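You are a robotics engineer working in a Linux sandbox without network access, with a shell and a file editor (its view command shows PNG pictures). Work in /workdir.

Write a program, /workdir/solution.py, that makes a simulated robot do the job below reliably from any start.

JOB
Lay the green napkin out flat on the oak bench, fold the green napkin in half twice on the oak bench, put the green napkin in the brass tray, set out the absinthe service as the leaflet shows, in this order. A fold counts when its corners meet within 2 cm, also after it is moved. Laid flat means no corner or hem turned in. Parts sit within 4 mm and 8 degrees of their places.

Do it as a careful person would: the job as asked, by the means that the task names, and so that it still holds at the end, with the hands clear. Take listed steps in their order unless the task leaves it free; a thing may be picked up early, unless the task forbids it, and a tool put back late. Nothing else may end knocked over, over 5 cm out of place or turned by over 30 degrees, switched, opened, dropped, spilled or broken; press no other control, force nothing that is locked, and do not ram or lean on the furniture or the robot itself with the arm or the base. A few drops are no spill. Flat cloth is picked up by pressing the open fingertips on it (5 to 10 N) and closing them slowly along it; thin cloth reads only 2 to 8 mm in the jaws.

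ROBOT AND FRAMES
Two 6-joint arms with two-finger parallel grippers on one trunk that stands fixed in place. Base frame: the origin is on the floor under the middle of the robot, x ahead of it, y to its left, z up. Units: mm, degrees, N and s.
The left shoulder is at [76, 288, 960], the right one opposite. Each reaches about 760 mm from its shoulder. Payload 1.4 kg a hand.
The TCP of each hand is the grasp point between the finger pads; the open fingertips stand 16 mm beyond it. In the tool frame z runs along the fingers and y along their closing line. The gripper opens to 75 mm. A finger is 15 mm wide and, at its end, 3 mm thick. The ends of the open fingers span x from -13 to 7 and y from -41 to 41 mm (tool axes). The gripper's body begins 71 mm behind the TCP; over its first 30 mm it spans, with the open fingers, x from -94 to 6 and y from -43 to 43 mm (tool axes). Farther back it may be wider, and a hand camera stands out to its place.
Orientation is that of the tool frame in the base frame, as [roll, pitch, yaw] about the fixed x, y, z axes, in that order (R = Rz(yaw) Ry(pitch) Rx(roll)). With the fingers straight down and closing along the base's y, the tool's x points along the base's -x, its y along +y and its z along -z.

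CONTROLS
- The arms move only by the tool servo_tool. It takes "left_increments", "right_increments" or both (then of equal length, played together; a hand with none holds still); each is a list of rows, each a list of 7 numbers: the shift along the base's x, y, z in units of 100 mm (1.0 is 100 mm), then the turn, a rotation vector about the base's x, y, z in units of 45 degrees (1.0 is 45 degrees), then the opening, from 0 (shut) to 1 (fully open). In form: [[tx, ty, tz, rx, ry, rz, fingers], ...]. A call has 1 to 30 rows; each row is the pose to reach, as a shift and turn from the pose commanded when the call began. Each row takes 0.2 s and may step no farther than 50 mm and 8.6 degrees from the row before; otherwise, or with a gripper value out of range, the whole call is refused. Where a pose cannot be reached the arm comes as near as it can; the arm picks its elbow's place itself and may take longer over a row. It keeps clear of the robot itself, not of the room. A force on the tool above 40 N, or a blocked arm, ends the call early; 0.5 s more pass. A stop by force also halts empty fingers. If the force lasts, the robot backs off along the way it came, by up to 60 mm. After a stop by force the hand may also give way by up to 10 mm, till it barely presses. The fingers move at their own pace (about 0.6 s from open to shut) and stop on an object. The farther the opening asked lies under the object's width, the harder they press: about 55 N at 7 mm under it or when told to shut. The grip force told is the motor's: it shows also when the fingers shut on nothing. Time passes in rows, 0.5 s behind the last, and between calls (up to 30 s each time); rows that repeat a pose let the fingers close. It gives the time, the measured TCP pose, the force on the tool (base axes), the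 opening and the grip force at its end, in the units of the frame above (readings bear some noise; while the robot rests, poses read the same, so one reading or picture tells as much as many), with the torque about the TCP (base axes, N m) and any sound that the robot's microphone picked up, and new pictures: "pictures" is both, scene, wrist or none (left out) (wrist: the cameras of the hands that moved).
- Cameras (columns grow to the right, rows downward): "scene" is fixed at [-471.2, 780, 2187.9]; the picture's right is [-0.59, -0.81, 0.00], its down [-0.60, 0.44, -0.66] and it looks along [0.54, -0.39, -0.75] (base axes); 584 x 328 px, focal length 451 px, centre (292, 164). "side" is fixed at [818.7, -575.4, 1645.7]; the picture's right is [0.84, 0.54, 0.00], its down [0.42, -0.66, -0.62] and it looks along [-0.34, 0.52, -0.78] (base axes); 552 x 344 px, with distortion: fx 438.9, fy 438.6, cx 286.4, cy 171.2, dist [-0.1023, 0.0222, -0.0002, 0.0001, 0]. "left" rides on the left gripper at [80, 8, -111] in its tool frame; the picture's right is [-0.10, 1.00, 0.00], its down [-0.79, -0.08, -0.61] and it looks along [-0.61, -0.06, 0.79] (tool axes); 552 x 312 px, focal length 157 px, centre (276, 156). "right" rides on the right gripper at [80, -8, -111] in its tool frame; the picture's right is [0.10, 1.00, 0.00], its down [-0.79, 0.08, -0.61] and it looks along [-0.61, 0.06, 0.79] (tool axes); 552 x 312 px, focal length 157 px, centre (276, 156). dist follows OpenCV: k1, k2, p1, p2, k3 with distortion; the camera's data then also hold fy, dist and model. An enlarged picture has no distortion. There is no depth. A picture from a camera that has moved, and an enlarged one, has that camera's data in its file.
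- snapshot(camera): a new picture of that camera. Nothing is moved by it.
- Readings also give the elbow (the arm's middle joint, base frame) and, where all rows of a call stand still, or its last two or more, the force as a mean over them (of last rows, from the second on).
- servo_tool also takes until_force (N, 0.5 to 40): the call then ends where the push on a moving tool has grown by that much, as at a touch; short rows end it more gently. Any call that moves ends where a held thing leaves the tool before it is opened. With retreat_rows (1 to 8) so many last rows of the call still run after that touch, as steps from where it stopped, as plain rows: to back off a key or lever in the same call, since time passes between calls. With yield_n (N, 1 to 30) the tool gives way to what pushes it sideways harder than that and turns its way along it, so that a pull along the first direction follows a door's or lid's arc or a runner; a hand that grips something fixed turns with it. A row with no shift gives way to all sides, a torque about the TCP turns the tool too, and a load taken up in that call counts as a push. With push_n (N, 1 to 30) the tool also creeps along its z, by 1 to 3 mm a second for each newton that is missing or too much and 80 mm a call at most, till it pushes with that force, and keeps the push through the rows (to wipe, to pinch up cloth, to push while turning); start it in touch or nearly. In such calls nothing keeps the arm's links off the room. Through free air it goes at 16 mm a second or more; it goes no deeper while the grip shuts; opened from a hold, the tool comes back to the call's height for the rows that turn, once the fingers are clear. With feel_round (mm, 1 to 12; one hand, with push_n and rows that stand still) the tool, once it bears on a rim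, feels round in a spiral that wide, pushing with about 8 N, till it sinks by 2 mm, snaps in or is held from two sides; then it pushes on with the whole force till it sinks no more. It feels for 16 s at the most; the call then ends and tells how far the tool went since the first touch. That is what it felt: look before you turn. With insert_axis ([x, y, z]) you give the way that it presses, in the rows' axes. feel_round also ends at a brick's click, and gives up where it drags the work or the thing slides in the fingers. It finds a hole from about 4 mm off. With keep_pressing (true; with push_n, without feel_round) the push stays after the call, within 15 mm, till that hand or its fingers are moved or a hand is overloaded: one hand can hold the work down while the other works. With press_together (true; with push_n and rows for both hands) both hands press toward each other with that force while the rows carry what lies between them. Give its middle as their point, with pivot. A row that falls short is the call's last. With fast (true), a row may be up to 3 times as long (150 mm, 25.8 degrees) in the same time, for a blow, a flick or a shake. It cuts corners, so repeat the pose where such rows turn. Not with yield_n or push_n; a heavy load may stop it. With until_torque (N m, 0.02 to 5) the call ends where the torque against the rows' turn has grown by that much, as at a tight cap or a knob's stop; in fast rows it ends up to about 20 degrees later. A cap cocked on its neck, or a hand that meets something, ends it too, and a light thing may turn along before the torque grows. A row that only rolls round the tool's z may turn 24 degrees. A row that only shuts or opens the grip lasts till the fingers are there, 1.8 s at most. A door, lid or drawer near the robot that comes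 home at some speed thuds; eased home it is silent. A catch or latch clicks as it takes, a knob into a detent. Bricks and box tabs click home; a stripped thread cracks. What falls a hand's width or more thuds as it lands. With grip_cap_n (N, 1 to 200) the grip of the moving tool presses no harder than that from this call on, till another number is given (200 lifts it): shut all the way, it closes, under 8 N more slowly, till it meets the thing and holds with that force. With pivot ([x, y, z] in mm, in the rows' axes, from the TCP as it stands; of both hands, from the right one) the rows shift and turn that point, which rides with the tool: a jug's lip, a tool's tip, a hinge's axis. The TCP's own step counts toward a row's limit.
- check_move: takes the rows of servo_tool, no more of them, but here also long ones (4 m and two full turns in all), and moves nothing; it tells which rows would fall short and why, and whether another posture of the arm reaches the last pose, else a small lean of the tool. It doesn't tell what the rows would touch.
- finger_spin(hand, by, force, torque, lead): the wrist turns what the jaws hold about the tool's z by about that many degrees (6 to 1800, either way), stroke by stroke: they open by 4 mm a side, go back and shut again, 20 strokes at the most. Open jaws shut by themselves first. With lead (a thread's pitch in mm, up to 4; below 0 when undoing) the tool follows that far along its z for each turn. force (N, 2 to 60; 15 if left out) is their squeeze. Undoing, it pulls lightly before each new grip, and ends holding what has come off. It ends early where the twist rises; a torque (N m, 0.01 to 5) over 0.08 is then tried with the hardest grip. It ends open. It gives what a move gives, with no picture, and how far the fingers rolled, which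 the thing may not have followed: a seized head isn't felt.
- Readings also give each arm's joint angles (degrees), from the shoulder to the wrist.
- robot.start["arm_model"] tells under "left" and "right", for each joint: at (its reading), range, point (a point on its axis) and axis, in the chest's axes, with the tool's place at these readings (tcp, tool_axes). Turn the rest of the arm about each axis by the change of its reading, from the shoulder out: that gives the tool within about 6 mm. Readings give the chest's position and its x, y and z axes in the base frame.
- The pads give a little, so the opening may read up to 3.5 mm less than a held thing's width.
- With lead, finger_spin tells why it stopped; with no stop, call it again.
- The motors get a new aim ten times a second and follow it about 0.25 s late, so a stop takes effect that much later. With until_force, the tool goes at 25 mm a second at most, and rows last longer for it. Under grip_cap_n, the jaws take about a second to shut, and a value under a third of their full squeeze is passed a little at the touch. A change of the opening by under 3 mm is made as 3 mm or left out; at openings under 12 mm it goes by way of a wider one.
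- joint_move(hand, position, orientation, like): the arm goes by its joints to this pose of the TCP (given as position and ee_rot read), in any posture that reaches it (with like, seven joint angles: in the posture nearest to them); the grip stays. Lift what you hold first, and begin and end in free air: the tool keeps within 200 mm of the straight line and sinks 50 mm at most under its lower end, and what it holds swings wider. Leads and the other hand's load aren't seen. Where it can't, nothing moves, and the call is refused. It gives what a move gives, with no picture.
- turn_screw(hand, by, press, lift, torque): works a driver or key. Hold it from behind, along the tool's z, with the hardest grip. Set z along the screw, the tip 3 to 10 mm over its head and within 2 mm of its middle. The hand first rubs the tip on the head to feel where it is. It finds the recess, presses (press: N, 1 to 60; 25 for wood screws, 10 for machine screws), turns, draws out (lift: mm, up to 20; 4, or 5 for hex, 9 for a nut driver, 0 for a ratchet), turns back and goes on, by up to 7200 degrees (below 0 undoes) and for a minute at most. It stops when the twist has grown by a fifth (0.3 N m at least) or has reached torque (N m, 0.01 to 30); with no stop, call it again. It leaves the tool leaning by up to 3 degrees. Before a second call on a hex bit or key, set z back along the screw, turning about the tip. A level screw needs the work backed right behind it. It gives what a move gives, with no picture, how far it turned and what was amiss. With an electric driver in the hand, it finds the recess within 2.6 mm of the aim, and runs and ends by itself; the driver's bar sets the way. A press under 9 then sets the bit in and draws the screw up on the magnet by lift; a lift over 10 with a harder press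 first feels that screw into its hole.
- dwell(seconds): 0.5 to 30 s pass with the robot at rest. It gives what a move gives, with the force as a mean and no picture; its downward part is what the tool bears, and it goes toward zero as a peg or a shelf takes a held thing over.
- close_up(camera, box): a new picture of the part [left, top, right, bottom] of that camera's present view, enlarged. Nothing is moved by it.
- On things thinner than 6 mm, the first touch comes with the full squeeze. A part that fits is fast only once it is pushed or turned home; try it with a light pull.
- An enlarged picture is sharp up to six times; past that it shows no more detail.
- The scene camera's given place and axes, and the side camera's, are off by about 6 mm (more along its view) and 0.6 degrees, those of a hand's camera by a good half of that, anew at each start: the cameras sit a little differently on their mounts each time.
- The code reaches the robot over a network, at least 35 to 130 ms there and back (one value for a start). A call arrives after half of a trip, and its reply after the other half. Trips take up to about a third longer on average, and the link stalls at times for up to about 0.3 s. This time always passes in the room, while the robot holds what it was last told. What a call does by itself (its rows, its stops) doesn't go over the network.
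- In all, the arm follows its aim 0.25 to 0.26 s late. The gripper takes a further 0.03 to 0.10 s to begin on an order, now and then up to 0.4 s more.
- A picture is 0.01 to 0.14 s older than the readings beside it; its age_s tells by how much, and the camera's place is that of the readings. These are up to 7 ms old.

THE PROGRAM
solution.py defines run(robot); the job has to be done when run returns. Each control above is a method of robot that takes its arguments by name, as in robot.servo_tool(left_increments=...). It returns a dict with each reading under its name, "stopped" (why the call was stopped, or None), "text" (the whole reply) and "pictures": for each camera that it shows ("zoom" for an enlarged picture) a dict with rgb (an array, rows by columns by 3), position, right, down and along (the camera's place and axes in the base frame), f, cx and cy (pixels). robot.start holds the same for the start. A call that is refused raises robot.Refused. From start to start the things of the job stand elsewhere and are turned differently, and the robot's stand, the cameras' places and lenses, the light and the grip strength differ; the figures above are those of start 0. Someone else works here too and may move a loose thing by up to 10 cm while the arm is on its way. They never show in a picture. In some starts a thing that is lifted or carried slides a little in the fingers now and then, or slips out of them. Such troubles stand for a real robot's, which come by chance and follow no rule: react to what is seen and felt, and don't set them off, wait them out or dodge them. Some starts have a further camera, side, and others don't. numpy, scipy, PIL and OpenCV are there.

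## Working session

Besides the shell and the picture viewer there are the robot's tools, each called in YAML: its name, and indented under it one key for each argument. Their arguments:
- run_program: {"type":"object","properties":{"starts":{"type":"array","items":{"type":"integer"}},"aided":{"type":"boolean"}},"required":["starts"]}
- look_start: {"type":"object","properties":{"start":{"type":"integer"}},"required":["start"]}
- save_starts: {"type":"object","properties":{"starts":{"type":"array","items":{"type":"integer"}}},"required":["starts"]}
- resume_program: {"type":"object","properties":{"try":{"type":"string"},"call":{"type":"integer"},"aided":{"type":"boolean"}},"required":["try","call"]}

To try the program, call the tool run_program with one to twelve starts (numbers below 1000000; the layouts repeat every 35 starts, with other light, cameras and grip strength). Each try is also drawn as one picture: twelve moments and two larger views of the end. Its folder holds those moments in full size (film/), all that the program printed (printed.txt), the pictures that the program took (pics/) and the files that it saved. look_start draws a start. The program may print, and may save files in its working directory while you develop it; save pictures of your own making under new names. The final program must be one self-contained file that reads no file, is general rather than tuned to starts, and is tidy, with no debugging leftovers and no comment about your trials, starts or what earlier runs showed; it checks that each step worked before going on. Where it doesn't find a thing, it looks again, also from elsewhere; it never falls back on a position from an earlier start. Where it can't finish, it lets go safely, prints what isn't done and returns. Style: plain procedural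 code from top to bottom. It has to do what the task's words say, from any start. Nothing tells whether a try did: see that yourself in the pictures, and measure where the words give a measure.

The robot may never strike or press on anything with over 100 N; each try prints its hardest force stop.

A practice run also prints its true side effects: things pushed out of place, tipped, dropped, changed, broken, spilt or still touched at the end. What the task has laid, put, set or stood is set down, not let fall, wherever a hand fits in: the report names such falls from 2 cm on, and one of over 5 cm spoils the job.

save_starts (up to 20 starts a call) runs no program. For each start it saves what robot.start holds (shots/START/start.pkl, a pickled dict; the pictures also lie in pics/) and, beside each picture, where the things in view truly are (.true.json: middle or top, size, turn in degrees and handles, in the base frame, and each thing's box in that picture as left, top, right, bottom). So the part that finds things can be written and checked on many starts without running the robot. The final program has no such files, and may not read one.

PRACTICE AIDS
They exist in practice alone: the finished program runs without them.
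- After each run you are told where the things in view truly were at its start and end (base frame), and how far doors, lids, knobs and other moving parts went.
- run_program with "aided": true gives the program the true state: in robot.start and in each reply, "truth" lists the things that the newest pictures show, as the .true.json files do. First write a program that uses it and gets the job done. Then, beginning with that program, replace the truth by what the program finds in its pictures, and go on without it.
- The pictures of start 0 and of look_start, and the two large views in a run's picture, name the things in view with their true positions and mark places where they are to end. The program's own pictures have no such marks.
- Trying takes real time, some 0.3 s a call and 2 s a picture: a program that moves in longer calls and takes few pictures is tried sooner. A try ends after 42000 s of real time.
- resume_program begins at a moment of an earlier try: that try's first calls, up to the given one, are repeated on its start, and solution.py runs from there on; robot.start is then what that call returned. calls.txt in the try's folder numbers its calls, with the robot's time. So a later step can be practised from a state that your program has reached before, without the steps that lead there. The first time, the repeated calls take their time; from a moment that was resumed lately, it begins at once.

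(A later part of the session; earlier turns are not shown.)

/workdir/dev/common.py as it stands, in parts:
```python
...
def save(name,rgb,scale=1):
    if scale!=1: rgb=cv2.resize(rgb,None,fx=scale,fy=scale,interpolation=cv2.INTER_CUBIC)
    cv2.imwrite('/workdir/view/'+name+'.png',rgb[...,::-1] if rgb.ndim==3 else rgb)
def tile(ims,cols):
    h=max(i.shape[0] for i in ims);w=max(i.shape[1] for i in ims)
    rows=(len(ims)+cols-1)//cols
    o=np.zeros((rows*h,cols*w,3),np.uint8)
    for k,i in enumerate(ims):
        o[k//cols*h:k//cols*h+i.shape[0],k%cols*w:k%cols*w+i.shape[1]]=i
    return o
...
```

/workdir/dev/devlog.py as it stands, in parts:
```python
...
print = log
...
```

run_program:
  starts: [245,246,248,250,251,253,257,261,263,265,274,275]
  aided: true

```text
start 245: the program ran to its end; ended at 1723 s after 690 calls; force stops 0; side effects: none; picture: runs/087_start245/film.png
truly, at the start (base frame, mm): green napkin middle [499.0, 104.0, 758.0], its own corners [[436.0, 115.0, 736.0], [488.0, -4.0, 736.0], [492.0, 109.0, 806.0], [510.0, 226.0, 736.0]], 18% lying open; oak bench top [587.0, 220.0, 735.0], turned -90.0 degrees; linen tray top [439.0, 413.0, 739.0], turned -93.0 degrees; walnut serving plank middle [515.0, -259.0, 766.0], turned -91.0 degrees; reservoir glass middle [247.0, -173.0, 789.0], turned 176.0 degrees; small carafe middle [411.0, -188.0, 800.0], turned -63.0 degrees; absinthe miniature middle [394.0, -285.0, 784.0], turned -148.0 degrees; dripper bowl middle [282.0, -248.0, 756.0], turned -173.0 degrees; absinthe sugar cube middle [304.0, -149.0, 752.0], turned -151.0 degrees; carafe stopper middle [294.0, -391.0, 759.0], turned 71.0 degrees; stirrer middle [369.0, -371.0, 803.0], turned -91.0 degrees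; absinthe board middle [401.0, -258.0, 753.0], turned -91.0 degrees; brass tray middle [439.0, 413.0, 746.0], turned -93.0 degrees
truly, at the end (base frame, mm): green napkin middle [457.0, 155.0, 756.0], its own corners [[451.0, 187.0, 736.0], [521.0, 174.0, 741.0], [360.0, 214.0, 736.0], [425.0, 149.0, 738.0]], 21% lying open; oak bench top [587.0, 220.0, 735.0], turned -90.0 degrees; linen tray top [440.0, 448.0, 739.0], turned -94.0 degrees; walnut serving plank middle [515.0, -259.0, 766.0], turned -91.0 degrees; reservoir glass middle [247.0, -173.0, 789.0], turned 176.0 degrees; small carafe middle [411.0, -188.0, 800.0], turned -63.0 degrees; absinthe miniature middle [394.0, -285.0, 784.0], turned -148.0 degrees; dripper bowl middle [282.0, -248.0, 756.0], turned -173.0 degrees; absinthe sugar cube middle [304.0, -149.0, 752.0], turned -151.0 degrees; carafe stopper middle [294.0, -391.0, 759.0], turned 71.0 degrees; stirrer middle [369.0, -371.0, 803.0], turned -91.0 degrees; absinthe board middle [401.0, -258.0, 753.0], turned -91.0 degrees; brass tray middle [440.0, 448.0, 746.0], turned -94.0 degrees; small wooden bin middle [753.0, -331.0, 772.0], turned -85.0 degrees
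heap 1 0.52 heap 1 0.57 heap 1 0.93 s 0.98 FLAT; ruck [9, 0]; strip [ 13 375   2 372]; fold 23/22; box [186 198] 13; heap 1 0.31 heap 1 0.18 heap 1 0.18 heap 1 0.21 line 1822, in cloth
    shape = fold_napkin(JOB['heap'])
  File "solution.py", line 1521, in fold_napkin
    shape = spread_napkin(shape, first)
  File "solution.py", line 1392, in spread_napkin
    raise Unfinished("the napkin does not lie flat")
<run_path>.Unfinished: the napkin does not lie flat

start 246: the program ran to its end; ended at 747 s after 318 calls; force stops 0; side effects: none; picture: runs/087_start246/film.png
truly, at the start (base frame, mm): green napkin middle [500.0, 104.0, 758.0], its own corners [[436.0, 114.0, 736.0], [488.0, -4.0, 736.0], [503.0, 129.0, 802.0], [514.0, 226.0, 738.0]], 18% lying open; oak bench top [587.0, 220.0, 735.0], turned -90.0 degrees; linen tray top [410.0, 353.0, 739.0], turned -89.0 degrees; walnut serving plank middle [507.0, -250.0, 766.0], turned -87.0 degrees; reservoir glass middle [394.0, -168.0, 789.0], turned 99.0 degrees; small carafe middle [385.0, -253.0, 800.0], turned 84.0 degrees; absinthe miniature middle [268.0, -318.0, 784.0], turned -67.0 degrees; dripper bowl middle [312.0, -176.0, 756.0], turned -87.0 degrees; absinthe sugar cube middle [438.0, -240.0, 752.0], turned 80.0 degrees; carafe stopper middle [432.0, -322.0, 759.0], turned -102.0 degrees; stirrer middle [368.0, -372.0, 804.0], turned -87.0 degrees; brass tray middle [410.0, 353.0, 746.0], turned -89.0 degrees; absinthe board middle [392.0, -256.0, 753.0], turned -87.0 degrees
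truly, at the end (base frame, mm): green napkin middle [403.0, 354.0, 741.0], its own corners [[483.0, 257.0, 741.0], [472.0, 247.0, 740.0], [472.0, 246.0, 744.0], [482.0, 259.0, 740.0]], 26% lying open; oak bench top [587.0, 220.0, 735.0], turned -90.0 degrees; linen tray top [408.0, 364.0, 739.0], turned -91.0 degrees; walnut serving plank middle [507.0, -250.0, 766.0], turned -87.0 degrees; reservoir glass middle [394.0, -168.0, 789.0], turned 99.0 degrees; small carafe middle [385.0, -253.0, 800.0], turned 84.0 degrees; absinthe miniature middle [268.0, -318.0, 784.0], turned -67.0 degrees; dripper bowl middle [312.0, -176.0, 756.0], turned -87.0 degrees; absinthe sugar cube middle [438.0, -240.0, 752.0], turned 80.0 degrees; carafe stopper middle [432.0, -322.0, 759.0], turned -102.0 degrees; stirrer middle [368.0, -372.0, 804.0], turned -87.0 degrees; brass tray middle [408.0, 364.0, 746.0], turned -91.0 degrees; absinthe board middle [392.0, -256.0, 753.0], turned -87.0 degrees
heap 1 0.89 s 0.96 s 0.96 FLAT; ruck [4, 8]; strip [  2 376   5 376]; fold 18/17; box [184 195] 7; tow 17/16; box [187 193] 13; home 17/16

start 248: the program ran to its end; ended at 50 s after 36 calls; force stops 0; side effects: none; picture: runs/087_start248/film.png
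truly, at the start (base frame, mm): green napkin middle [499.0, 104.0, 758.0], its own corners [[436.0, 115.0, 736.0], [488.0, -4.0, 736.0], [492.0, 109.0, 806.0], [510.0, 226.0, 736.0]], 18% lying open; oak bench top [587.0, 220.0, 735.0], turned -90.0 degrees; linen tray top [433.0, 417.0, 739.0], turned -75.0 degrees; walnut serving plank middle [528.0, -303.0, 766.0], turned 89.0 degrees; reservoir glass middle [400.0, -168.0, 789.0], turned -91.0 degrees; small carafe middle [425.0, -353.0, 800.0], turned 78.0 degrees; absinthe miniature middle [224.0, -387.0, 784.0], turned 169.0 degrees; dripper bowl middle [310.0, -177.0, 756.0], turned -91.0 degrees; absinthe sugar cube middle [294.0, -106.0, 743.0], turned 13.0 degrees; carafe stopper middle [251.0, -187.0, 759.0], turned 174.0 degrees; stirrer middle [353.0, -374.0, 803.0], turned -91.0 degrees; absinthe board middle [384.0, -263.0, 753.0], turned -91.0 degrees; brass tray middle [433.0, 417.0, 746.0], turned -75.0 degrees
truly, at the end (base frame, mm): green napkin middle [499.0, 104.0, 758.0], its own corners [[436.0, 115.0, 736.0], [488.0, -4.0, 736.0], [492.0, 109.0, 806.0], [510.0, 226.0, 736.0]], 18% lying open; oak bench top [587.0, 220.0, 735.0], turned -90.0 degrees; linen tray top [433.0, 417.0, 739.0], turned -75.0 degrees; walnut serving plank middle [528.0, -303.0, 766.0], turned 89.0 degrees; reservoir glass middle [400.0, -168.0, 789.0], turned -91.0 degrees; small carafe middle [425.0, -353.0, 800.0], turned 78.0 degrees; absinthe miniature middle [224.0, -387.0, 784.0], turned 169.0 degrees; dripper bowl middle [310.0, -177.0, 756.0], turned -91.0 degrees; absinthe sugar cube middle [294.0, -106.0, 743.0], turned 13.0 degrees; carafe stopper middle [251.0, -187.0, 759.0], turned 174.0 degrees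; stirrer middle [353.0, -374.0, 803.0], turned -91.0 degrees; absinthe board middle [384.0, -263.0, 753.0], turned -91.0 degrees
lane blocked

start 250: the program ran to its end; ended at 723 s after 312 calls; force stops 0; side effects: none; picture: runs/087_start250/film.png
truly, at the start (base frame, mm): green napkin middle [499.0, 104.0, 758.0], its own corners [[436.0, 115.0, 736.0], [488.0, -4.0, 736.0], [492.0, 109.0, 806.0], [510.0, 226.0, 736.0]], 18% lying open; oak bench top [587.0, 220.0, 735.0], turned -90.0 degrees; linen tray top [402.0, 467.0, 739.0], turned -93.0 degrees; walnut serving plank middle [501.0, -261.0, 766.0], turned -88.0 degrees; reservoir glass middle [331.0, -158.0, 789.0], turned -75.0 degrees; small carafe middle [394.0, -284.0, 800.0], turned -113.0 degrees; absinthe miniature middle [428.0, -370.0, 784.0], turned -158.0 degrees; dripper bowl middle [238.0, -165.0, 756.0], turned -74.0 degrees; absinthe sugar cube middle [285.0, -418.0, 743.0], turned 113.0 degrees; carafe stopper middle [228.0, -238.0, 759.0], turned 90.0 degrees; stirrer middle [360.0, -378.0, 803.0], turned -88.0 degrees; absinthe board middle [387.0, -264.0, 753.0], turned -88.0 degrees; brass tray middle [402.0, 467.0, 746.0], turned -93.0 degrees
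truly, at the end (base frame, mm): green napkin middle [393.0, 465.0, 742.0], its own corners [[466.0, 378.0, 743.0], [463.0, 358.0, 740.0], [462.0, 358.0, 743.0], [473.0, 367.0, 741.0]], 26% lying open; oak bench top [587.0, 220.0, 735.0], turned -90.0 degrees; linen tray top [402.0, 467.0, 739.0], turned -93.0 degrees; walnut serving plank middle [501.0, -261.0, 766.0], turned -88.0 degrees; reservoir glass middle [334.0, -160.0, 789.0], turned -83.0 degrees; small carafe middle [394.0, -284.0, 800.0], turned -113.0 degrees; absinthe miniature middle [428.0, -370.0, 784.0], turned -158.0 degrees; dripper bowl middle [238.0, -165.0, 756.0], turned -74.0 degrees; absinthe sugar cube middle [285.0, -418.0, 743.0], turned 113.0 degrees; carafe stopper middle [228.0, -238.0, 759.0], turned 90.0 degrees; stirrer middle [360.0, -378.0, 803.0], turned -88.0 degrees; absinthe board middle [387.0, -264.0, 753.0], turned -88.0 degrees; brass tray middle [402.0, 467.0, 746.0], turned -93.0 degrees
heap 1 0.81 s 0.77 s 0.97 FLAT; ruck [4, 1]; strip [ 12 367   5 375]; fold 24/23; box [192 185] 8; tow 20/20; box [184 191] 18; home 20/20

start 251: the program ran to its end; ended at 1509 s after 614 calls; force stops 0; side effects: none; picture: runs/087_start251/film.png
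truly, at the start (base frame, mm): green napkin middle [499.0, 104.0, 758.0], its own corners [[436.0, 115.0, 736.0], [488.0, -4.0, 736.0], [492.0, 109.0, 806.0], [510.0, 226.0, 736.0]], 18% lying open; oak bench top [587.0, 220.0, 735.0], turned -90.0 degrees; linen tray top [401.0, 405.0, 739.0], turned -61.0 degrees; walnut serving plank middle [499.0, -262.0, 766.0], turned -88.0 degrees; reservoir glass middle [401.0, -207.0, 789.0], turned -174.0 degrees; small carafe middle [400.0, -289.0, 800.0], turned -91.0 degrees; absinthe miniature middle [399.0, -379.0, 784.0], turned 130.0 degrees; dripper bowl middle [250.0, -220.0, 756.0], turned -80.0 degrees; absinthe sugar cube middle [237.0, -294.0, 752.0], turned -22.0 degrees; carafe stopper middle [298.0, -394.0, 759.0], turned -21.0 degrees; stirrer middle [359.0, -381.0, 804.0], turned -88.0 degrees; absinthe board middle [384.0, -267.0, 753.0], turned -88.0 degrees; brass tray middle [401.0, 405.0, 746.0], turned -61.0 degrees
truly, at the end (base frame, mm): green napkin middle [518.0, 54.0, 746.0], its own corners [[571.0, -98.0, 750.0], [486.0, -79.0, 753.0], [552.0, 239.0, 742.0], [326.0, 124.0, 736.0]], 44% lying open; oak bench top [587.0, 220.0, 735.0], turned -90.0 degrees; linen tray top [391.0, 482.0, 739.0], turned -57.0 degrees; walnut serving plank middle [499.0, -262.0, 766.0], turned -88.0 degrees; reservoir glass middle [401.0, -207.0, 789.0], turned -174.0 degrees; small carafe middle [400.0, -289.0, 800.0], turned -91.0 degrees; absinthe miniature middle [399.0, -379.0, 784.0], turned 130.0 degrees; dripper bowl middle [250.0, -220.0, 756.0], turned -80.0 degrees; absinthe sugar cube middle [237.0, -294.0, 752.0], turned -22.0 degrees; carafe stopper middle [298.0, -394.0, 759.0], turned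 -21.0 degrees; stirrer middle [359.0, -381.0, 804.0], turned -88.0 degrees; absinthe board middle [384.0, -267.0, 753.0], turned -88.0 degrees; small wooden bin middle [700.0, -280.0, 772.0], turned -73.0 degrees; brass tray middle [391.0, 482.0, 746.0], turned -57.0 degrees
heap 1 0.97 s 0.97 FLAT; ruck [0, 4]; strip [ 11 374  10 373]; fold 14/14; box [199 189] 9; heap 1 0.54 heap 1 0.42 heap 1 0.43 heap 1 0.44 line 1822, in cloth
    shape = fold_napkin(JOB['heap'])
  File "solution.py", line 1521, in fold_napkin
    shape = spread_napkin(shape, first)
  File "solution.py", line 1392, in spread_napkin
    raise Unfinished("the napkin does not lie flat")
<run_path>.Unfinished: the napkin does not lie flat

start 253: the program ran to its end; ended at 976 s after 422 calls; force stops 0; side effects: none; picture: runs/087_start253/film.png
truly, at the start (base frame, mm): green napkin middle [499.0, 104.0, 758.0], its own corners [[436.0, 115.0, 736.0], [488.0, -4.0, 736.0], [492.0, 109.0, 806.0], [510.0, 226.0, 736.0]], 18% lying open; oak bench top [587.0, 220.0, 735.0], turned -90.0 degrees; linen tray top [410.0, 372.0, 739.0], turned -85.0 degrees; walnut serving plank middle [501.0, -266.0, 766.0], turned 89.0 degrees; reservoir glass middle [252.0, -316.0, 789.0], turned -179.0 degrees; small carafe middle [282.0, -129.0, 800.0], turned -140.0 degrees; absinthe miniature middle [401.0, -277.0, 784.0], turned -148.0 degrees; dripper bowl middle [381.0, -140.0, 756.0], turned 124.0 degrees; absinthe sugar cube middle [408.0, -367.0, 752.0], turned -91.0 degrees; carafe stopper middle [292.0, -250.0, 759.0], turned 30.0 degrees; stirrer middle [369.0, -373.0, 803.0], turned -89.0 degrees; absinthe board middle [397.0, -259.0, 753.0], turned -89.0 degrees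; brass tray middle [410.0, 372.0, 746.0], turned -85.0 degrees
truly, at the end (base frame, mm): green napkin middle [405.0, 380.0, 741.0], its own corners [[488.0, 285.0, 743.0], [488.0, 282.0, 740.0], [486.0, 284.0, 742.0], [485.0, 285.0, 743.0]], 25% lying open; oak bench top [587.0, 220.0, 735.0], turned -90.0 degrees; linen tray top [411.0, 386.0, 739.0], turned -85.0 degrees; walnut serving plank middle [501.0, -266.0, 766.0], turned 89.0 degrees; reservoir glass middle [252.0, -316.0, 789.0], turned -179.0 degrees; small carafe middle [277.0, -134.0, 800.0], turned -141.0 degrees; absinthe miniature middle [401.0, -277.0, 784.0], turned -148.0 degrees; dripper bowl middle [381.0, -140.0, 756.0], turned 124.0 degrees; absinthe sugar cube middle [408.0, -367.0, 752.0], turned -91.0 degrees; carafe stopper middle [292.0, -250.0, 759.0], turned 30.0 degrees; stirrer middle [369.0, -373.0, 803.0], turned -89.0 degrees; absinthe board middle [397.0, -259.0, 753.0], turned -89.0 degrees; brass tray middle [411.0, 386.0, 746.0], turned -85.0 degrees; small wooden bin middle [671.0, -339.0, 772.0], turned -92.0 degrees
heap 1 0.88 s 0.88 s 0.92 s 0.95 s 0.94 pair -1.0 0.98 s 1.0 FLAT; ruck [4, -4]; strip [  1 378   4 376]; fold 5/4; box [187 187] 6; tow 5/4; box [186 188] 16; home 5/4

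start 257: the program ran to its end; ended at 1919 s after 795 calls; force stops 0; side effects: none; picture: runs/087_start257/film.png
truly, at the start (base frame, mm): green napkin middle [499.0, 104.0, 758.0], its own corners [[436.0, 115.0, 736.0], [488.0, -4.0, 736.0], [492.0, 109.0, 806.0], [510.0, 226.0, 736.0]], 18% lying open; oak bench top [587.0, 220.0, 735.0], turned -90.0 degrees; linen tray top [393.0, 393.0, 739.0], turned -65.0 degrees; walnut serving plank middle [502.0, -284.0, 766.0], turned -98.0 degrees; reservoir glass middle [402.0, -166.0, 789.0], turned -92.0 degrees; small carafe middle [385.0, -250.0, 800.0], turned -136.0 degrees; absinthe miniature middle [267.0, -246.0, 784.0], turned 146.0 degrees; dripper bowl middle [288.0, -116.0, 754.0], turned -153.0 degrees; absinthe sugar cube middle [359.0, -334.0, 752.0], turned -178.0 degrees; carafe stopper middle [252.0, -350.0, 759.0], turned -88.0 degrees; stirrer middle [351.0, -371.0, 803.0], turned -92.0 degrees; absinthe board middle [384.0, -260.0, 753.0], turned -92.0 degrees; brass tray middle [393.0, 393.0, 746.0], turned -65.0 degrees
truly, at the end (base frame, mm): green napkin middle [429.0, 112.0, 736.0], its own corners [[242.0, 301.0, 736.0], [246.0, -67.0, 736.0], [611.0, -76.0, 743.0], [585.0, 272.0, 736.0]], 94% lying open; oak bench top [587.0, 220.0, 735.0], turned -90.0 degrees; linen tray top [369.0, 480.0, 739.0], turned -62.0 degrees; walnut serving plank middle [502.0, -284.0, 766.0], turned -98.0 degrees; reservoir glass middle [402.0, -166.0, 789.0], turned -92.0 degrees; small carafe middle [385.0, -250.0, 800.0], turned -136.0 degrees; absinthe miniature middle [267.0, -246.0, 784.0], turned 146.0 degrees; dripper bowl middle [287.0, -116.0, 754.0], turned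 -136.0 degrees; absinthe sugar cube middle [359.0, -334.0, 752.0], turned -178.0 degrees; carafe stopper middle [252.0, -350.0, 759.0], turned -88.0 degrees; stirrer middle [350.0, -371.0, 803.0], turned -92.0 degrees; absinthe board middle [384.0, -260.0, 753.0], turned -92.0 degrees; brass tray middle [369.0, 480.0, 746.0], turned -62.0 degrees; small wooden bin middle [789.0, -313.0, 772.0], turned -104.0 degrees
heap 1 0.96 s 0.93 s 0.97 s 0.97 s 0.97 pair -1.0 0.98 s 0.95 s 0.97 s 0.97 s 0.97 pair 1.0 0.85 s 0.94 s 0.95 s 0.97 s 0.97 pair -1.0 0.86 s 0.8 s 0.92 s 0.93 s 0.94 line 1822, in cloth
    shape = fold_napkin(JOB['heap'])
  File "solution.py", line 1521, in fold_napkin
    shape = spread_napkin(shape, first)
  File "solution.py", line 1392, in spread_napkin
    raise Unfinished("the napkin does not lie flat")
<run_path>.Unfinished: the napkin does not lie flat

start 261: the program ran to its end; ended at 711 s after 299 calls; force stops 0; side effects: none; picture: runs/087_start261/film.png
truly, at the start (base frame, mm): green napkin middle [499.0, 104.0, 758.0], its own corners [[436.0, 115.0, 736.0], [488.0, -4.0, 736.0], [492.0, 109.0, 806.0], [510.0, 226.0, 736.0]], 18% lying open; oak bench top [587.0, 220.0, 735.0], turned -90.0 degrees; linen tray top [421.0, 402.0, 739.0], turned -92.0 degrees; walnut serving plank middle [499.0, -253.0, 766.0], turned -88.0 degrees; reservoir glass middle [395.0, -162.0, 789.0], turned -88.0 degrees; small carafe middle [248.0, -340.0, 800.0], turned 64.0 degrees; absinthe miniature middle [422.0, -331.0, 784.0], turned 166.0 degrees; dripper bowl middle [242.0, -250.0, 756.0], turned -75.0 degrees; absinthe sugar cube middle [283.0, -132.0, 752.0], turned 41.0 degrees; carafe stopper middle [346.0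, -284.0, 759.0], turned -14.0 degrees; stirrer middle [359.0, -373.0, 803.0], turned -88.0 degrees; absinthe board middle [384.0, -258.0, 753.0], turned -88.0 degrees
truly, at the end (base frame, mm): green napkin middle [432.0, 416.0, 742.0], its own corners [[515.0, 321.0, 747.0], [524.0, 331.0, 740.0], [525.0, 334.0, 742.0], [516.0, 322.0, 740.0]], 25% lying open; oak bench top [587.0, 220.0, 735.0], turned -90.0 degrees; linen tray top [423.0, 410.0, 739.0], turned -93.0 degrees; walnut serving plank middle [499.0, -253.0, 766.0], turned -88.0 degrees; reservoir glass middle [395.0, -162.0, 789.0], turned -88.0 degrees; small carafe middle [248.0, -340.0, 800.0], turned 64.0 degrees; absinthe miniature middle [422.0, -331.0, 784.0], turned 166.0 degrees; dripper bowl middle [242.0, -250.0, 756.0], turned -75.0 degrees; absinthe sugar cube middle [283.0, -132.0, 752.0], turned 41.0 degrees; carafe stopper middle [346.0, -284.0, 759.0], turned -14.0 degrees; stirrer middle [359.0, -373.0, 803.0], turned -88.0 degrees; absinthe board middle [384.0, -258.0, 753.0], turned -88.0 degrees; brass tray middle [423.0, 410.0, 746.0], turned -93.0 degrees
heap 1 0.85 s 0.97 FLAT; ruck [0, -2]; strip [ 11 362  20 369]; fold 25/24; box [192 186] 9; tow 17/16; box [185 196] 16; home 17/16

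start 263: the program ran to its end; ended at 747 s after 316 calls; force stops 0; side effects: none; picture: runs/087_start263/film.png
truly, at the start (base frame, mm): green napkin middle [501.0, 104.0, 758.0], its own corners [[436.0, 114.0, 736.0], [488.0, -4.0, 736.0], [503.0, 130.0, 800.0], [511.0, 225.0, 736.0]], 18% lying open; oak bench top [587.0, 220.0, 735.0], turned -90.0 degrees; linen tray top [430.0, 361.0, 739.0], turned -82.0 degrees; walnut serving plank middle [507.0, -249.0, 766.0], turned -87.0 degrees; reservoir glass middle [402.0, -159.0, 789.0], turned -87.0 degrees; small carafe middle [292.0, -220.0, 800.0], turned -5.0 degrees; absinthe miniature middle [378.0, -331.0, 784.0], turned -88.0 degrees; dripper bowl middle [297.0, -137.0, 756.0], turned 67.0 degrees; absinthe sugar cube middle [207.0, -231.0, 743.0], turned -82.0 degrees; carafe stopper middle [269.0, -387.0, 759.0], turned 133.0 degrees; stirrer middle [368.0, -368.0, 803.0], turned -87.0 degrees; absinthe board middle [392.0, -255.0, 753.0], turned -87.0 degrees; brass tray middle [430.0, 361.0, 746.0], turned -82.0 degrees
truly, at the end (base frame, mm): green napkin middle [417.0, 365.0, 741.0], its own corners [[505.0, 275.0, 746.0], [503.0, 271.0, 740.0], [504.0, 270.0, 741.0], [504.0, 275.0, 742.0]], 26% lying open; oak bench top [587.0, 220.0, 735.0], turned -90.0 degrees; linen tray top [426.0, 376.0, 739.0], turned -84.0 degrees; walnut serving plank middle [507.0, -249.0, 766.0], turned -87.0 degrees; reservoir glass middle [402.0, -159.0, 789.0], turned -87.0 degrees; small carafe middle [292.0, -220.0, 800.0], turned -5.0 degrees; absinthe miniature middle [378.0, -331.0, 784.0], turned -88.0 degrees; dripper bowl middle [297.0, -137.0, 756.0], turned 67.0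 degrees; absinthe sugar cube middle [207.0, -231.0, 743.0], turned -82.0 degrees; carafe stopper middle [269.0, -387.0, 759.0], turned 133.0 degrees; stirrer middle [368.0, -368.0, 803.0], turned -87.0 degrees; brass tray middle [426.0, 376.0, 746.0], turned -84.0 degrees; absinthe board middle [392.0, -255.0, 753.0], turned -87.0 degrees
heap 1 0.83 s 0.98 s 0.97 FLAT; ruck [-2, 6]; strip [  6 378   3 376]; fold 7/7; box [182 185] 5; tow 7/5; box [186 190] 17; home 7/5

start 265: the program ran to its end; ended at 1149 s after 460 calls; force stops 0; side effects: none; picture: runs/087_start265/film.png
truly, at the start (base frame, mm): green napkin middle [449.0, 104.0, 758.0], its own corners [[386.0, 115.0, 736.0], [438.0, -4.0, 736.0], [442.0, 109.0, 806.0], [460.0, 226.0, 736.0]], 18% lying open; oak bench top [537.0, 220.0, 735.0], turned -90.0 degrees; linen tray top [335.0, 440.0, 739.0], turned -118.0 degrees; walnut serving plank middle [456.0, -265.0, 766.0], turned -96.0 degrees; reservoir glass middle [356.0, -137.0, 789.0], turned -89.0 degrees; small carafe middle [332.0, -241.0, 800.0], turned 175.0 degrees; absinthe miniature middle [202.0, -370.0, 784.0], turned -16.0 degrees; dripper bowl middle [206.0, -179.0, 756.0], turned -78.0 degrees; absinthe sugar cube middle [205.0, -297.0, 752.0], turned 29.0 degrees; carafe stopper middle [335.0, -360.0, 759.0], turned -101.0 degrees; stirrer middle [301.0, -362.0, 803.0], turned -96.0 degrees; absinthe board middle [341.0, -253.0, 753.0], turned -96.0 degrees; brass tray middle [335.0, 440.0, 746.0], turned -118.0 degrees
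truly, at the end (base frame, mm): green napkin middle [495.0, 159.0, 755.0], its own corners [[431.0, 181.0, 743.0], [379.0, 159.0, 736.0], [450.0, 149.0, 772.0], [447.0, 221.0, 752.0]], 16% lying open; oak bench top [537.0, 220.0, 735.0], turned -90.0 degrees; linen tray top [341.0, 491.0, 739.0], turned -122.0 degrees; walnut serving plank middle [456.0, -265.0, 766.0], turned -96.0 degrees; reservoir glass middle [357.0, -137.0, 789.0], turned -89.0 degrees; small carafe middle [332.0, -241.0, 800.0], turned 175.0 degrees; absinthe miniature middle [202.0, -370.0, 784.0], turned -16.0 degrees; dripper bowl middle [206.0, -179.0, 756.0], turned -78.0 degrees; absinthe sugar cube middle [205.0, -297.0, 752.0], turned 29.0 degrees; carafe stopper middle [335.0, -360.0, 759.0], turned -101.0 degrees; stirrer middle [300.0, -362.0, 803.0], turned -96.0 degrees; absinthe board middle [341.0, -253.0, 753.0], turned -96.0 degrees; small wooden bin middle [704.0, -331.0, 772.0], turned -104.0 degrees; brass tray middle [341.0, 491.0, 746.0], turned -122.0 degrees
heap 1 0.93 s 0.97 FLAT; ruck [12, -4]; strip [ 36 377   6 374]; fold 30/30; box [188 202] 11; heap 1 0.17 heap 1 0.18 heap 1 0.14 heap 1 0.16 line 1822, in cloth
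    shape = fold_napkin(JOB['heap'])
  File "solution.py", line 1521, in fold_napkin
    shape = spread_napkin(shape, first)
  File "solution.py", line 1392, in spread_napkin
    raise Unfinished("the napkin does not lie flat")
<run_path>.Unfinished: the napkin does not lie flat

start 274: the program ran to its end; ended at 51 s after 36 calls; force stops 0; side effects: none; picture: runs/087_start274/film.png
truly, at the start (base frame, mm): green napkin middle [549.0, 54.0, 758.0], its own corners [[486.0, 65.0, 736.0], [538.0, -54.0, 736.0], [542.0, 59.0, 806.0], [560.0, 176.0, 736.0]], 18% lying open; oak bench top [637.0, 170.0, 735.0], turned -90.0 degrees; linen tray top [466.0, 349.0, 739.0], turned -93.0 degrees; walnut serving plank middle [560.0, -315.0, 766.0], turned -90.0 degrees; reservoir glass middle [460.0, -220.0, 789.0], turned -90.0 degrees; small carafe middle [460.0, -305.0, 800.0], turned -90.0 degrees; absinthe miniature middle [408.0, -368.0, 784.0], turned -29.0 degrees; dripper bowl middle [337.0, -212.0, 756.0], turned 90.0 degrees; absinthe sugar cube middle [388.0, -168.0, 747.0], turned -50.0 degrees; carafe stopper middle [283.0, -418.0, 759.0], turned 20.0 degrees; stirrer middle [415.0, -429.0, 804.0], turned -90.0 degrees; absinthe board middle [445.0, -315.0, 753.0], turned -90.0 degrees; brass tray middle [466.0, 349.0, 746.0], turned -93.0 degrees
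truly, at the end (base frame, mm): green napkin middle [549.0, 54.0, 758.0], its own corners [[486.0, 65.0, 736.0], [538.0, -54.0, 736.0], [542.0, 59.0, 806.0], [560.0, 176.0, 736.0]], 18% lying open; oak bench top [637.0, 170.0, 735.0], turned -90.0 degrees; linen tray top [466.0, 349.0, 739.0], turned -93.0 degrees; walnut serving plank middle [560.0, -315.0, 766.0], turned -90.0 degrees; reservoir glass middle [460.0, -220.0, 789.0], turned -90.0 degrees; small carafe middle [460.0, -305.0, 800.0], turned -90.0 degrees; absinthe miniature middle [408.0, -368.0, 784.0], turned -29.0 degrees; dripper bowl middle [337.0, -212.0, 756.0], turned 90.0 degrees; absinthe sugar cube middle [388.0, -168.0, 747.0], turned -50.0 degrees; carafe stopper middle [283.0, -418.0, 759.0], turned 20.0 degrees; stirrer middle [415.0, -429.0, 804.0], turned -90.0 degrees; absinthe board middle [445.0, -315.0, 753.0], turned -90.0 degrees
lane blocked

start 275: the program ran to its end; ended at 814 s after 335 calls; force stops 0; side effects: none; picture: runs/087_start275/film.png
truly, at the start (base frame, mm): green napkin middle [451.0, 54.0, 758.0], its own corners [[386.0, 65.0, 736.0], [438.0, -54.0, 736.0], [450.0, 75.0, 801.0], [472.0, 169.0, 738.0]], 18% lying open; oak bench top [537.0, 170.0, 735.0], turned -90.0 degrees; linen tray top [368.0, 274.0, 739.0], turned -71.0 degrees; walnut serving plank middle [471.0, -315.0, 766.0], turned -91.0 degrees; reservoir glass middle [326.0, -209.0, 789.0], turned -71.0 degrees; small carafe middle [359.0, -363.0, 800.0], turned -89.0 degrees; absinthe miniature middle [281.0, -425.0, 784.0], turned -91.0 degrees; dripper bowl middle [207.0, -414.0, 756.0], turned -19.0 degrees; absinthe sugar cube middle [196.0, -277.0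, 752.0], turned 18.0 degrees; carafe stopper middle [245.0, -206.0, 759.0], turned 0.0 degrees; stirrer middle [325.0, -427.0, 803.0], turned -91.0 degrees; absinthe board middle [356.0, -314.0, 753.0], turned -91.0 degrees; brass tray middle [368.0, 274.0, 746.0], turned -71.0 degrees; small wooden bin middle [658.0, -342.0, 772.0], turned -74.0 degrees
truly, at the end (base frame, mm): green napkin middle [387.0, 287.0, 742.0], its own corners [[355.0, 167.0, 747.0], [367.0, 163.0, 740.0], [368.0, 165.0, 741.0], [351.0, 165.0, 740.0]], 26% lying open; oak bench top [537.0, 170.0, 735.0], turned -90.0 degrees; linen tray top [369.0, 294.0, 739.0], turned -63.0 degrees; walnut serving plank middle [471.0, -315.0, 766.0], turned -91.0 degrees; reservoir glass middle [326.0, -209.0, 789.0], turned -71.0 degrees; small carafe middle [359.0, -363.0, 800.0], turned -89.0 degrees; absinthe miniature middle [281.0, -425.0, 784.0], turned -91.0 degrees; dripper bowl middle [207.0, -414.0, 756.0], turned -19.0 degrees; absinthe sugar cube middle [196.0, -277.0, 752.0], turned 18.0 degrees; carafe stopper middle [245.0, -206.0, 759.0], turned 0.0 degrees; stirrer middle [325.0, -427.0, 803.0], turned -91.0 degrees; absinthe board middle [356.0, -314.0, 753.0], turned -91.0 degrees; brass tray middle [369.0, 294.0, 746.0], turned -63.0 degrees; small wooden bin middle [658.0, -342.0, 772.0], turned -74.0 degrees
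heap 1 0.92 s 0.87 s 0.99 FLAT; ruck [4, -1]; strip [ 11 374   3 371]; fold 16/16; box [190 189] 8; tow 17/17; box [193 195] 16; home 17/17
```

```bash
cd /workdir/dev; for r in 245 246 250 251 253 261 263 265 275; do echo -n "$r: "; grep -E '^before|moved|hems|^strip|^quarter|snap' ../runs/087_start$r/dev.txt | cut -c1-140 | sed -E 's/ +/ /g; s/, /,/g; s/#[0-9]+//; s/hems (left|right)//; s/\. / /g; s/\.\]/]/g; s/\]\] 0\.[0-9]+ [0-9.]+/]]/; s/,7([0-9][0-9])\]/,\1]/g' | tr '\n' ';' ; echo; done; rm -f ../view/z.png; python - <<'E'
from common import *
import glob
ims=[]
for r in (245,250,251,261,265,253):
    f=sorted(glob.glob(f'/workdir/runs/087_start{r}/v0*.png'))
    ims+=[cv2.resize(cv2.imread(x)[...,::-1],(340,250),interpolation=cv2.INTER_AREA) for x in f[:2]]
save('z',tile(ims,4))
E
```

```text
245: before  [[257,297,36],[238,-72,39],[609,-81,36],[621,288,43]];  [187.5 186.2];  [189.8 188.8];  [176.8 167.4];  [171 171.9]; moved [ 17 17 -19 -14]; moved [ 15 24 -57 -15] [1.8,1.7];strip  [[489,316,36],[489,-59,36],[487,-61,36],[496,311,46]];quarter  [[489,-61,40],[475,-72,36],[471,-74,36],[485,-62,36]];
246: before  [[243,302,36],[246,-68,36],[621,-74,39],[610,298,37]];  [181.6 179.6];  [186.5 193 ];  [166.6 162 ];  [178.5 170.4]; moved [ 15 19 -13 -15]; moved [ 15 18 -20 -16] [2.1,1.9];strip  [[491,320,38],[495,-56,36],[498,-58,40],[492,318,39]];quarter  [[503,-45,37],[493,-58,36],[495,-60,41],[502,-44,36]];
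250: before  [[255,295,36],[241,-73,36],[610,-73,40],[621,298,36]];  [176.5 183.3];  [184.4 186.4];  [167.5 163.5];  [172 170.1]; moved [ 15 15 -16 -17]; moved [ 15 15 -19 -16] [1.8,1.8];strip  [[496,298,36],[498,-69,36],[501,-68,40],[504,307,36]];quarter  [[500,-46,39],[496,-69,36],[499,-69,40],[507,-56,37]];
251: before  [[242,292,36],[250,-70,36],[622,-82,36],[608,289,36]];  [186.3 173.9];  [185 190.7];  [170.6 171 ];  [176.5 171.7]; moved [ 14 15 -12 -15]; moved [ 13 15 -19 -12] [1.9,1.9];strip  [[489,315,39],[502,-59,36],[504,-69,36],[493,304,39]];quarter  [[501,-64,40],[499,-61,36],[500,-72,36],[496,-59,39]]; snap right 8.1;
253: before  [[243,308,36],[231,-69,39],[608,-78,41],[617,297,36]] 1.0 742.0;  [187.5 183.1];  [193.5 184.5];  [169.5 165.2];  [167.5 171.7]; moved [ 24 20 -17 -13]; moved [ 24 19 -16 -15] [2.0,1.7];strip  [[491,315,37],[493,-63,36],[494,-61,40],[490,315,38]];quarter  [[489,-69,39],[488,-71,36],[488,-70,38],[486,-67,38]];
261: before  [[257,300,36],[254,-72,41],[620,-70,36],[626,297,46]];  [187.9 184.5];  [180 182.4];  [170.5 170 ];  [166.8 169.5]; moved [ 16 14 -14 -19]; moved [ 19 12 -17 -17] [1.8,1.8];strip  [[502,325,36],[502,-37,35],[518,-49,36],[500,320,46]];quarter  [[504,-64,44],[499,-41,35],[515,-51,36],[506,-62,36]];
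263: before  [[262,315,37],[259,-59,36],[632,-72,36],[635,299,40]];  [182.1 185.5];  [185.3 187.1];  [165.2 167.7];  [173.6 167 ]; moved [ 15 19 -15 -21]; moved [ 14 18 -18 -19] [1.7,1.7];strip  [[516,321,36],[510,-57,36],[513,-59,37],[518,317,41]];quarter  [[513,-55,42],[510,-57,36],[513,-59,37],[513,-52,38]];
265: before  [[257,300,36],[248,-74,36],[622,-67,36],[628,300,37]];  [179.7 184.2];  [184 183.9];  [171.8 159.5];  [166.7 171.3]; moved [ 20 15 -17 -16]; moved [ 24 15 -17 -13] [1.9,1.9];strip  [[489,330,36],[515,-47,36],[516,-53,36],[524,321,36]];quarter  [[499,-61,38],[509,-50,36],[511,-57,36],[528,-53,36]];
275: before  [[234,239,39],[249,-135,36],[618,-114,36],[606,254,44]];  [187 184];  [185.6 189.5];  [169.7 165.5];  [170.1 171.9]; moved [ 21 17 -17 -15]; moved [ 20 17 -18 -17] [1.9,1.8];strip  [[473,272,36],[508,-101,36],[509,-98,36],[478,272,46]];quarter  [[505,-114,43],[507,-103,36],[508,-101,36],[502,-116,36]];
```

View /workdir/view/z.png

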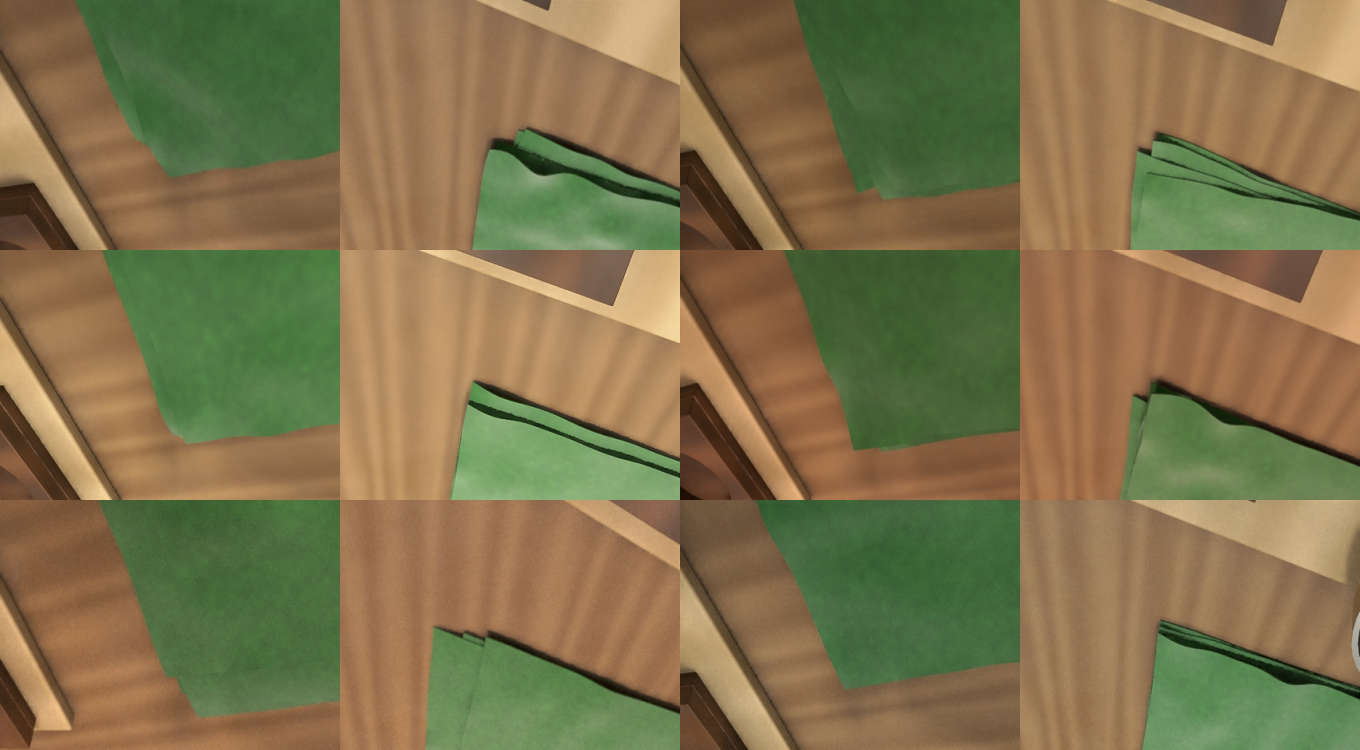

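```bash
cd /workdir/dev; for r in 245 251 265; do echo "--$r"; sed -n '/^quarter/,$p' ../runs/087_start$r/dev.txt | grep -E 'pass|bite|^dragged|^taut|^triangle|^free|!!' | head -9 | sed -E 's/\.0\b//g; s/, /,/g; s/  +/ /g' | cut -c1-110; done; rm -f ../view/z.png; python - <<'E'
from common import *
import glob,re
ims=[]
for r in (245,251,265):
    n=int(re.search(r'^quarter #(\d+)',open(f'/workdir/runs/087_start{r}/dev.txt').read(),re.M).group(1))
    ims+=[x for x in sorted(glob.glob(f'/workdir/runs/087_start{r}/s0*.png')) if int(x[-8:-4])>n][:4]
f=sorted(glob.glob('/workdir/runs/087_start257/s0*.png')); ims+=[f[4],f[8],f[15],f[-1]]
save('z',tile([cv2.resize(cv2.imread(x)[...,::-1],(340,212),interpolation=cv2.INTER_AREA) for x in ims],4))
E
grep -E '^free|^stroked' ../runs/087_start257/dev.txt | sed -E 's/.*\], (\[[0-9, -]*\])\].*/\1/' | tr '\n' ' '
```

```text
--245
== pass 60 heap 1 0
dragged #475 [[385,379,855],[275,187,736],[301,213,736],[379,369,845]] 0.32 890
taut 255 #497 [[381,257,1059],[305,-20,980],[334,-25,971],[380,246,1044]] 0.22 1098
triangle #502 [[546,270,736],[434,-34,736],[462,-32,736],[549,260,736]] 0.3 791
free #509 [[546,270,736],[432,-32,736],[462,-32,736],[549,260,736]] 0.31 785
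== pass 90 heap 1 0
dragged #548 [[330,382,833],[390,200,737],[369,210,736],[345,379,823]] 0.23 880
free #562 [[482,153,754],[390,170,739],[363,171,736],[500,145,741]] 0.18 788
== pass 40 heap 1 0
--251
== pass 60 heap 1 0
dragged #264 [[366,366,841],[352,231,736],[388,67,736],[394,269,736]] 0.26 879
taut 303 #287 [[367,272,1042],[374,-13,967],[393,-126,856],[404,226,775]] 0.18 1088
triangle #292 [[530,292,741],[481,-20,736],[391,-131,744],[306,228,736]] 0.67 788
taut 363 #318 [[462,127,868],[391,15,1069],[392,17,942],[412,305,1091]] 0.22 1133
free #329 [[570,138,736],[239,63,744],[363,21,736],[264,352,741]] 0.54 762
== pass 90 heap 1 0
dragged #386 [[450,158,744],[403,54,736],[349,239,736],[385,374,836]] 0.34 873
taut 345 #412 [[439,84,849],[349,-46,1060],[365,11,900],[390,303,1040]] 0.25 1093
--265
== pass 60 heap 1 0
dragged #276 [[398,378,845],[345,197,736],[345,195,736],[403,380,820]] 0.16 872
free #290 [[572,187,738],[354,156,736],[359,152,736],[567,196,737]] 0.17 790
== pass 90 heap 1 0
 bite 3.4 True
dragged #316 [[490,343,741],[346,492,792],[355,483,781],[463,319,770]] 0.14 901
dragged #327 [[422,198,736],[305,342,786],[310,329,775],[382,180,740]] 0.12 892
free #341 [[418,101,736],[480,244,745],[467,243,736],[415,82,738]] 0.18 797
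== pass 40 heap 1 0
[577, 245, 736] [597, 248, 736] [578, 263, 736] [598, 263, 736] [580, 267, 736] [587, 285, 736] [593, 278, 736] [581, 273, 736] [595, 259, 736] [584, 266, 736] [548, 274, 736] [601, 285, 736] [589, 274, 736] [586, 269, 736] [584, 269, 736] [587, 272, 736] [597, 232, 736] [617, 271, 736] [587, 274, 736] [585, 272, 736] 
```

View /workdir/view/z.png

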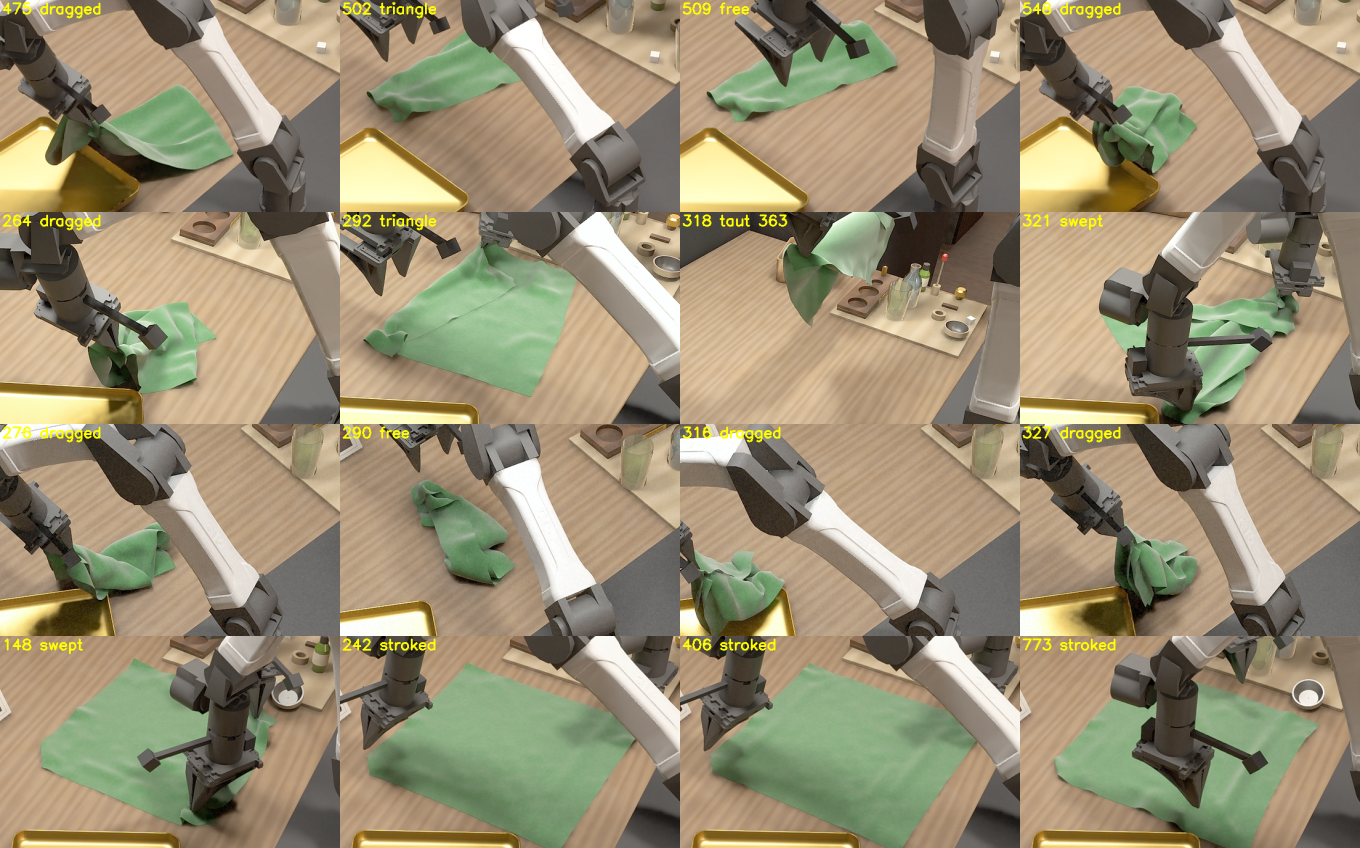

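```bash
cd /workdir/dev; for d in ../runs/086_* ../runs/087_*; do grep -q '^free' $d/dev.txt || continue; echo -n "${d: -3} "; sed -n '1,/^free/p' $d/dev.txt | python -c "
import sys,re
o=[]
for l in sys.stdin:
    if 'bite' in l: o.append('b'+l.split()[1])
    if l.startswith('dragged'): c=eval(re.search(r'\[\[.*\]\]',l).group(0)); o.append('D'+str(c[1]).replace(' ',''))
    if l.startswith('   corners'): c=eval(l[10:]); o.append('c'+str([(int(p[0]),int(p[1]),i,round(f)) for p,i,f in c[:1]]).replace(' ','')[1:-1])
    if l.startswith('taut'): o.append('T'+l.split()[1])
    if l.startswith('triangle'): c=eval(re.search(r'\[\[.*\]\]',l).group(0)); o.append('A'+str(c[0]).replace(' ',''))
    if l.startswith('free'): o.append(l.split()[-2])
print(*o)"; done
```

```text
210 b1.8 D[518,11,736] c(446,39,44,12) D[341,-23,736] c(338,-18,91,3) T370 A[278,45,736] c(280,52,17,2) T284 0.82
211 b1.5 D[514,10,736] c(517,14,117,2) T369 A[286,29,736] c(294,29,19,2) T286 0.86
212 b1.5 D[522,15,736] c(517,19,119,2) T373 A[285,39,736] c(286,41,20,2) T279 0.84
217 b0.0 D[517,19,736] c(520,44,118,4) T343 A[278,95,736] c(489,393,-93,10) T254 0.8
219 b1.8 D[520,64,736] c(521,75,120,2) T372 A[282,82,736] c(289,87,19,2) T281 0.95
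223 b1.4 D[468,-88,736] c(465,-82,118,3) T369 A[293,-85,736] c(472,232,-77,2) T261 0.9
224 b1.6 D[525,18,736] c(460,42,50,13) D[357,-5,736] c(362,-4,119,6) T367 A[285,112,736] c(287,115,19,2) T278 0.9
229 b2.5 D[475,22,736] c(468,19,119,1) T323 A[285,152,736] c(284,150,16,2) T277 0.86
233 b1.7 D[519,18,736] c(517,18,116,2) T329 A[280,42,736] c(283,41,23,1) T283 0.8
235 b1.4 D[571,-33,736] c(560,-36,119,2) T352 A[435,-116,736] c(521,233,-52,4) T165 0.51
238 b1.6 D[459,4,736] c(451,4,110,2) T352 A[391,-61,736] c(449,281,-69,3) T172 0.66
241 b1.3 D[503,1,736] c(440,39,33,13) D[417,-101,735] 0.16
245 b0.7 D[519,13,736] c(447,39,46,12) D[399,-37,736] c(280,22,14,4) T345 A[516,-77,747] c(593,287,-142,4) T236 0.52
246 b1.7 D[522,16,737] c(524,19,119,2) T368 A[283,26,736] c(291,25,20,3) T282 0.89
250 b1.9 D[519,19,736] c(451,47,45,10) D[376,-34,736] c(374,-24,113,2) T350 A[276,40,736] c(277,41,16,2) T286 0.81
251 b1.6 D[517,13,736] c(513,14,117,2) T392 A[287,42,736] c(288,43,13,3) T289 0.97
253 b1.7 D[523,18,737] c(529,22,123,2) T374 A[277,39,736] c(288,43,18,2) T287 0.88
257 b1.8 D[517,11,736] c(458,37,45,12) D[386,-38,736] c(393,-33,125,2) T371 A[278,21,736] c(290,26,21,5) T287 0.96
261 b0.0 D[530,35,736] c(521,43,129,2) T322 A[278,95,736] c(273,100,8,1) T295 0.85
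263 b1.7 D[518,9,736] c(506,20,115,2) T350 A[273,27,736] c(266,28,23,2) T278 0.83
265 b1.7 D[468,11,736] c(457,15,116,2) T353 A[275,33,736] c(271,35,21,2) T281 0.93
275 b0.0 D[473,8,736] c(471,-5,128,2) T280 A[287,47,736] c(292,38,10,1) T280 0.92
```

```bash
cd /workdir/dev; rm -f ../view/z.png; python - <<'E'
from common import *
import glob,re
ims=[]
for r in ('086_start210','087_start245','087_start257','086_start211','086_start235','086_start238'):
    n=int(re.search(r'^dragged #(\d+)',open(f'/workdir/runs/{r}/dev.txt').read(),re.M).group(1))
    o=[x for x in sorted(glob.glob(f'/workdir/runs/{r}/o0*.png')) if int(x[-8:-4])>n][0]; s=sorted(glob.glob(f'/workdir/runs/{r}/s0*.png'))
    ims+=[cv2.imread(s[0]),cv2.imread(o)[60:250,70:360],cv2.imread(s[1])]
save('z',tile([cv2.resize(x[...,::-1],(330,206),interpolation=cv2.INTER_AREA) for x in ims],3))
E
```

```text
(no output)
```

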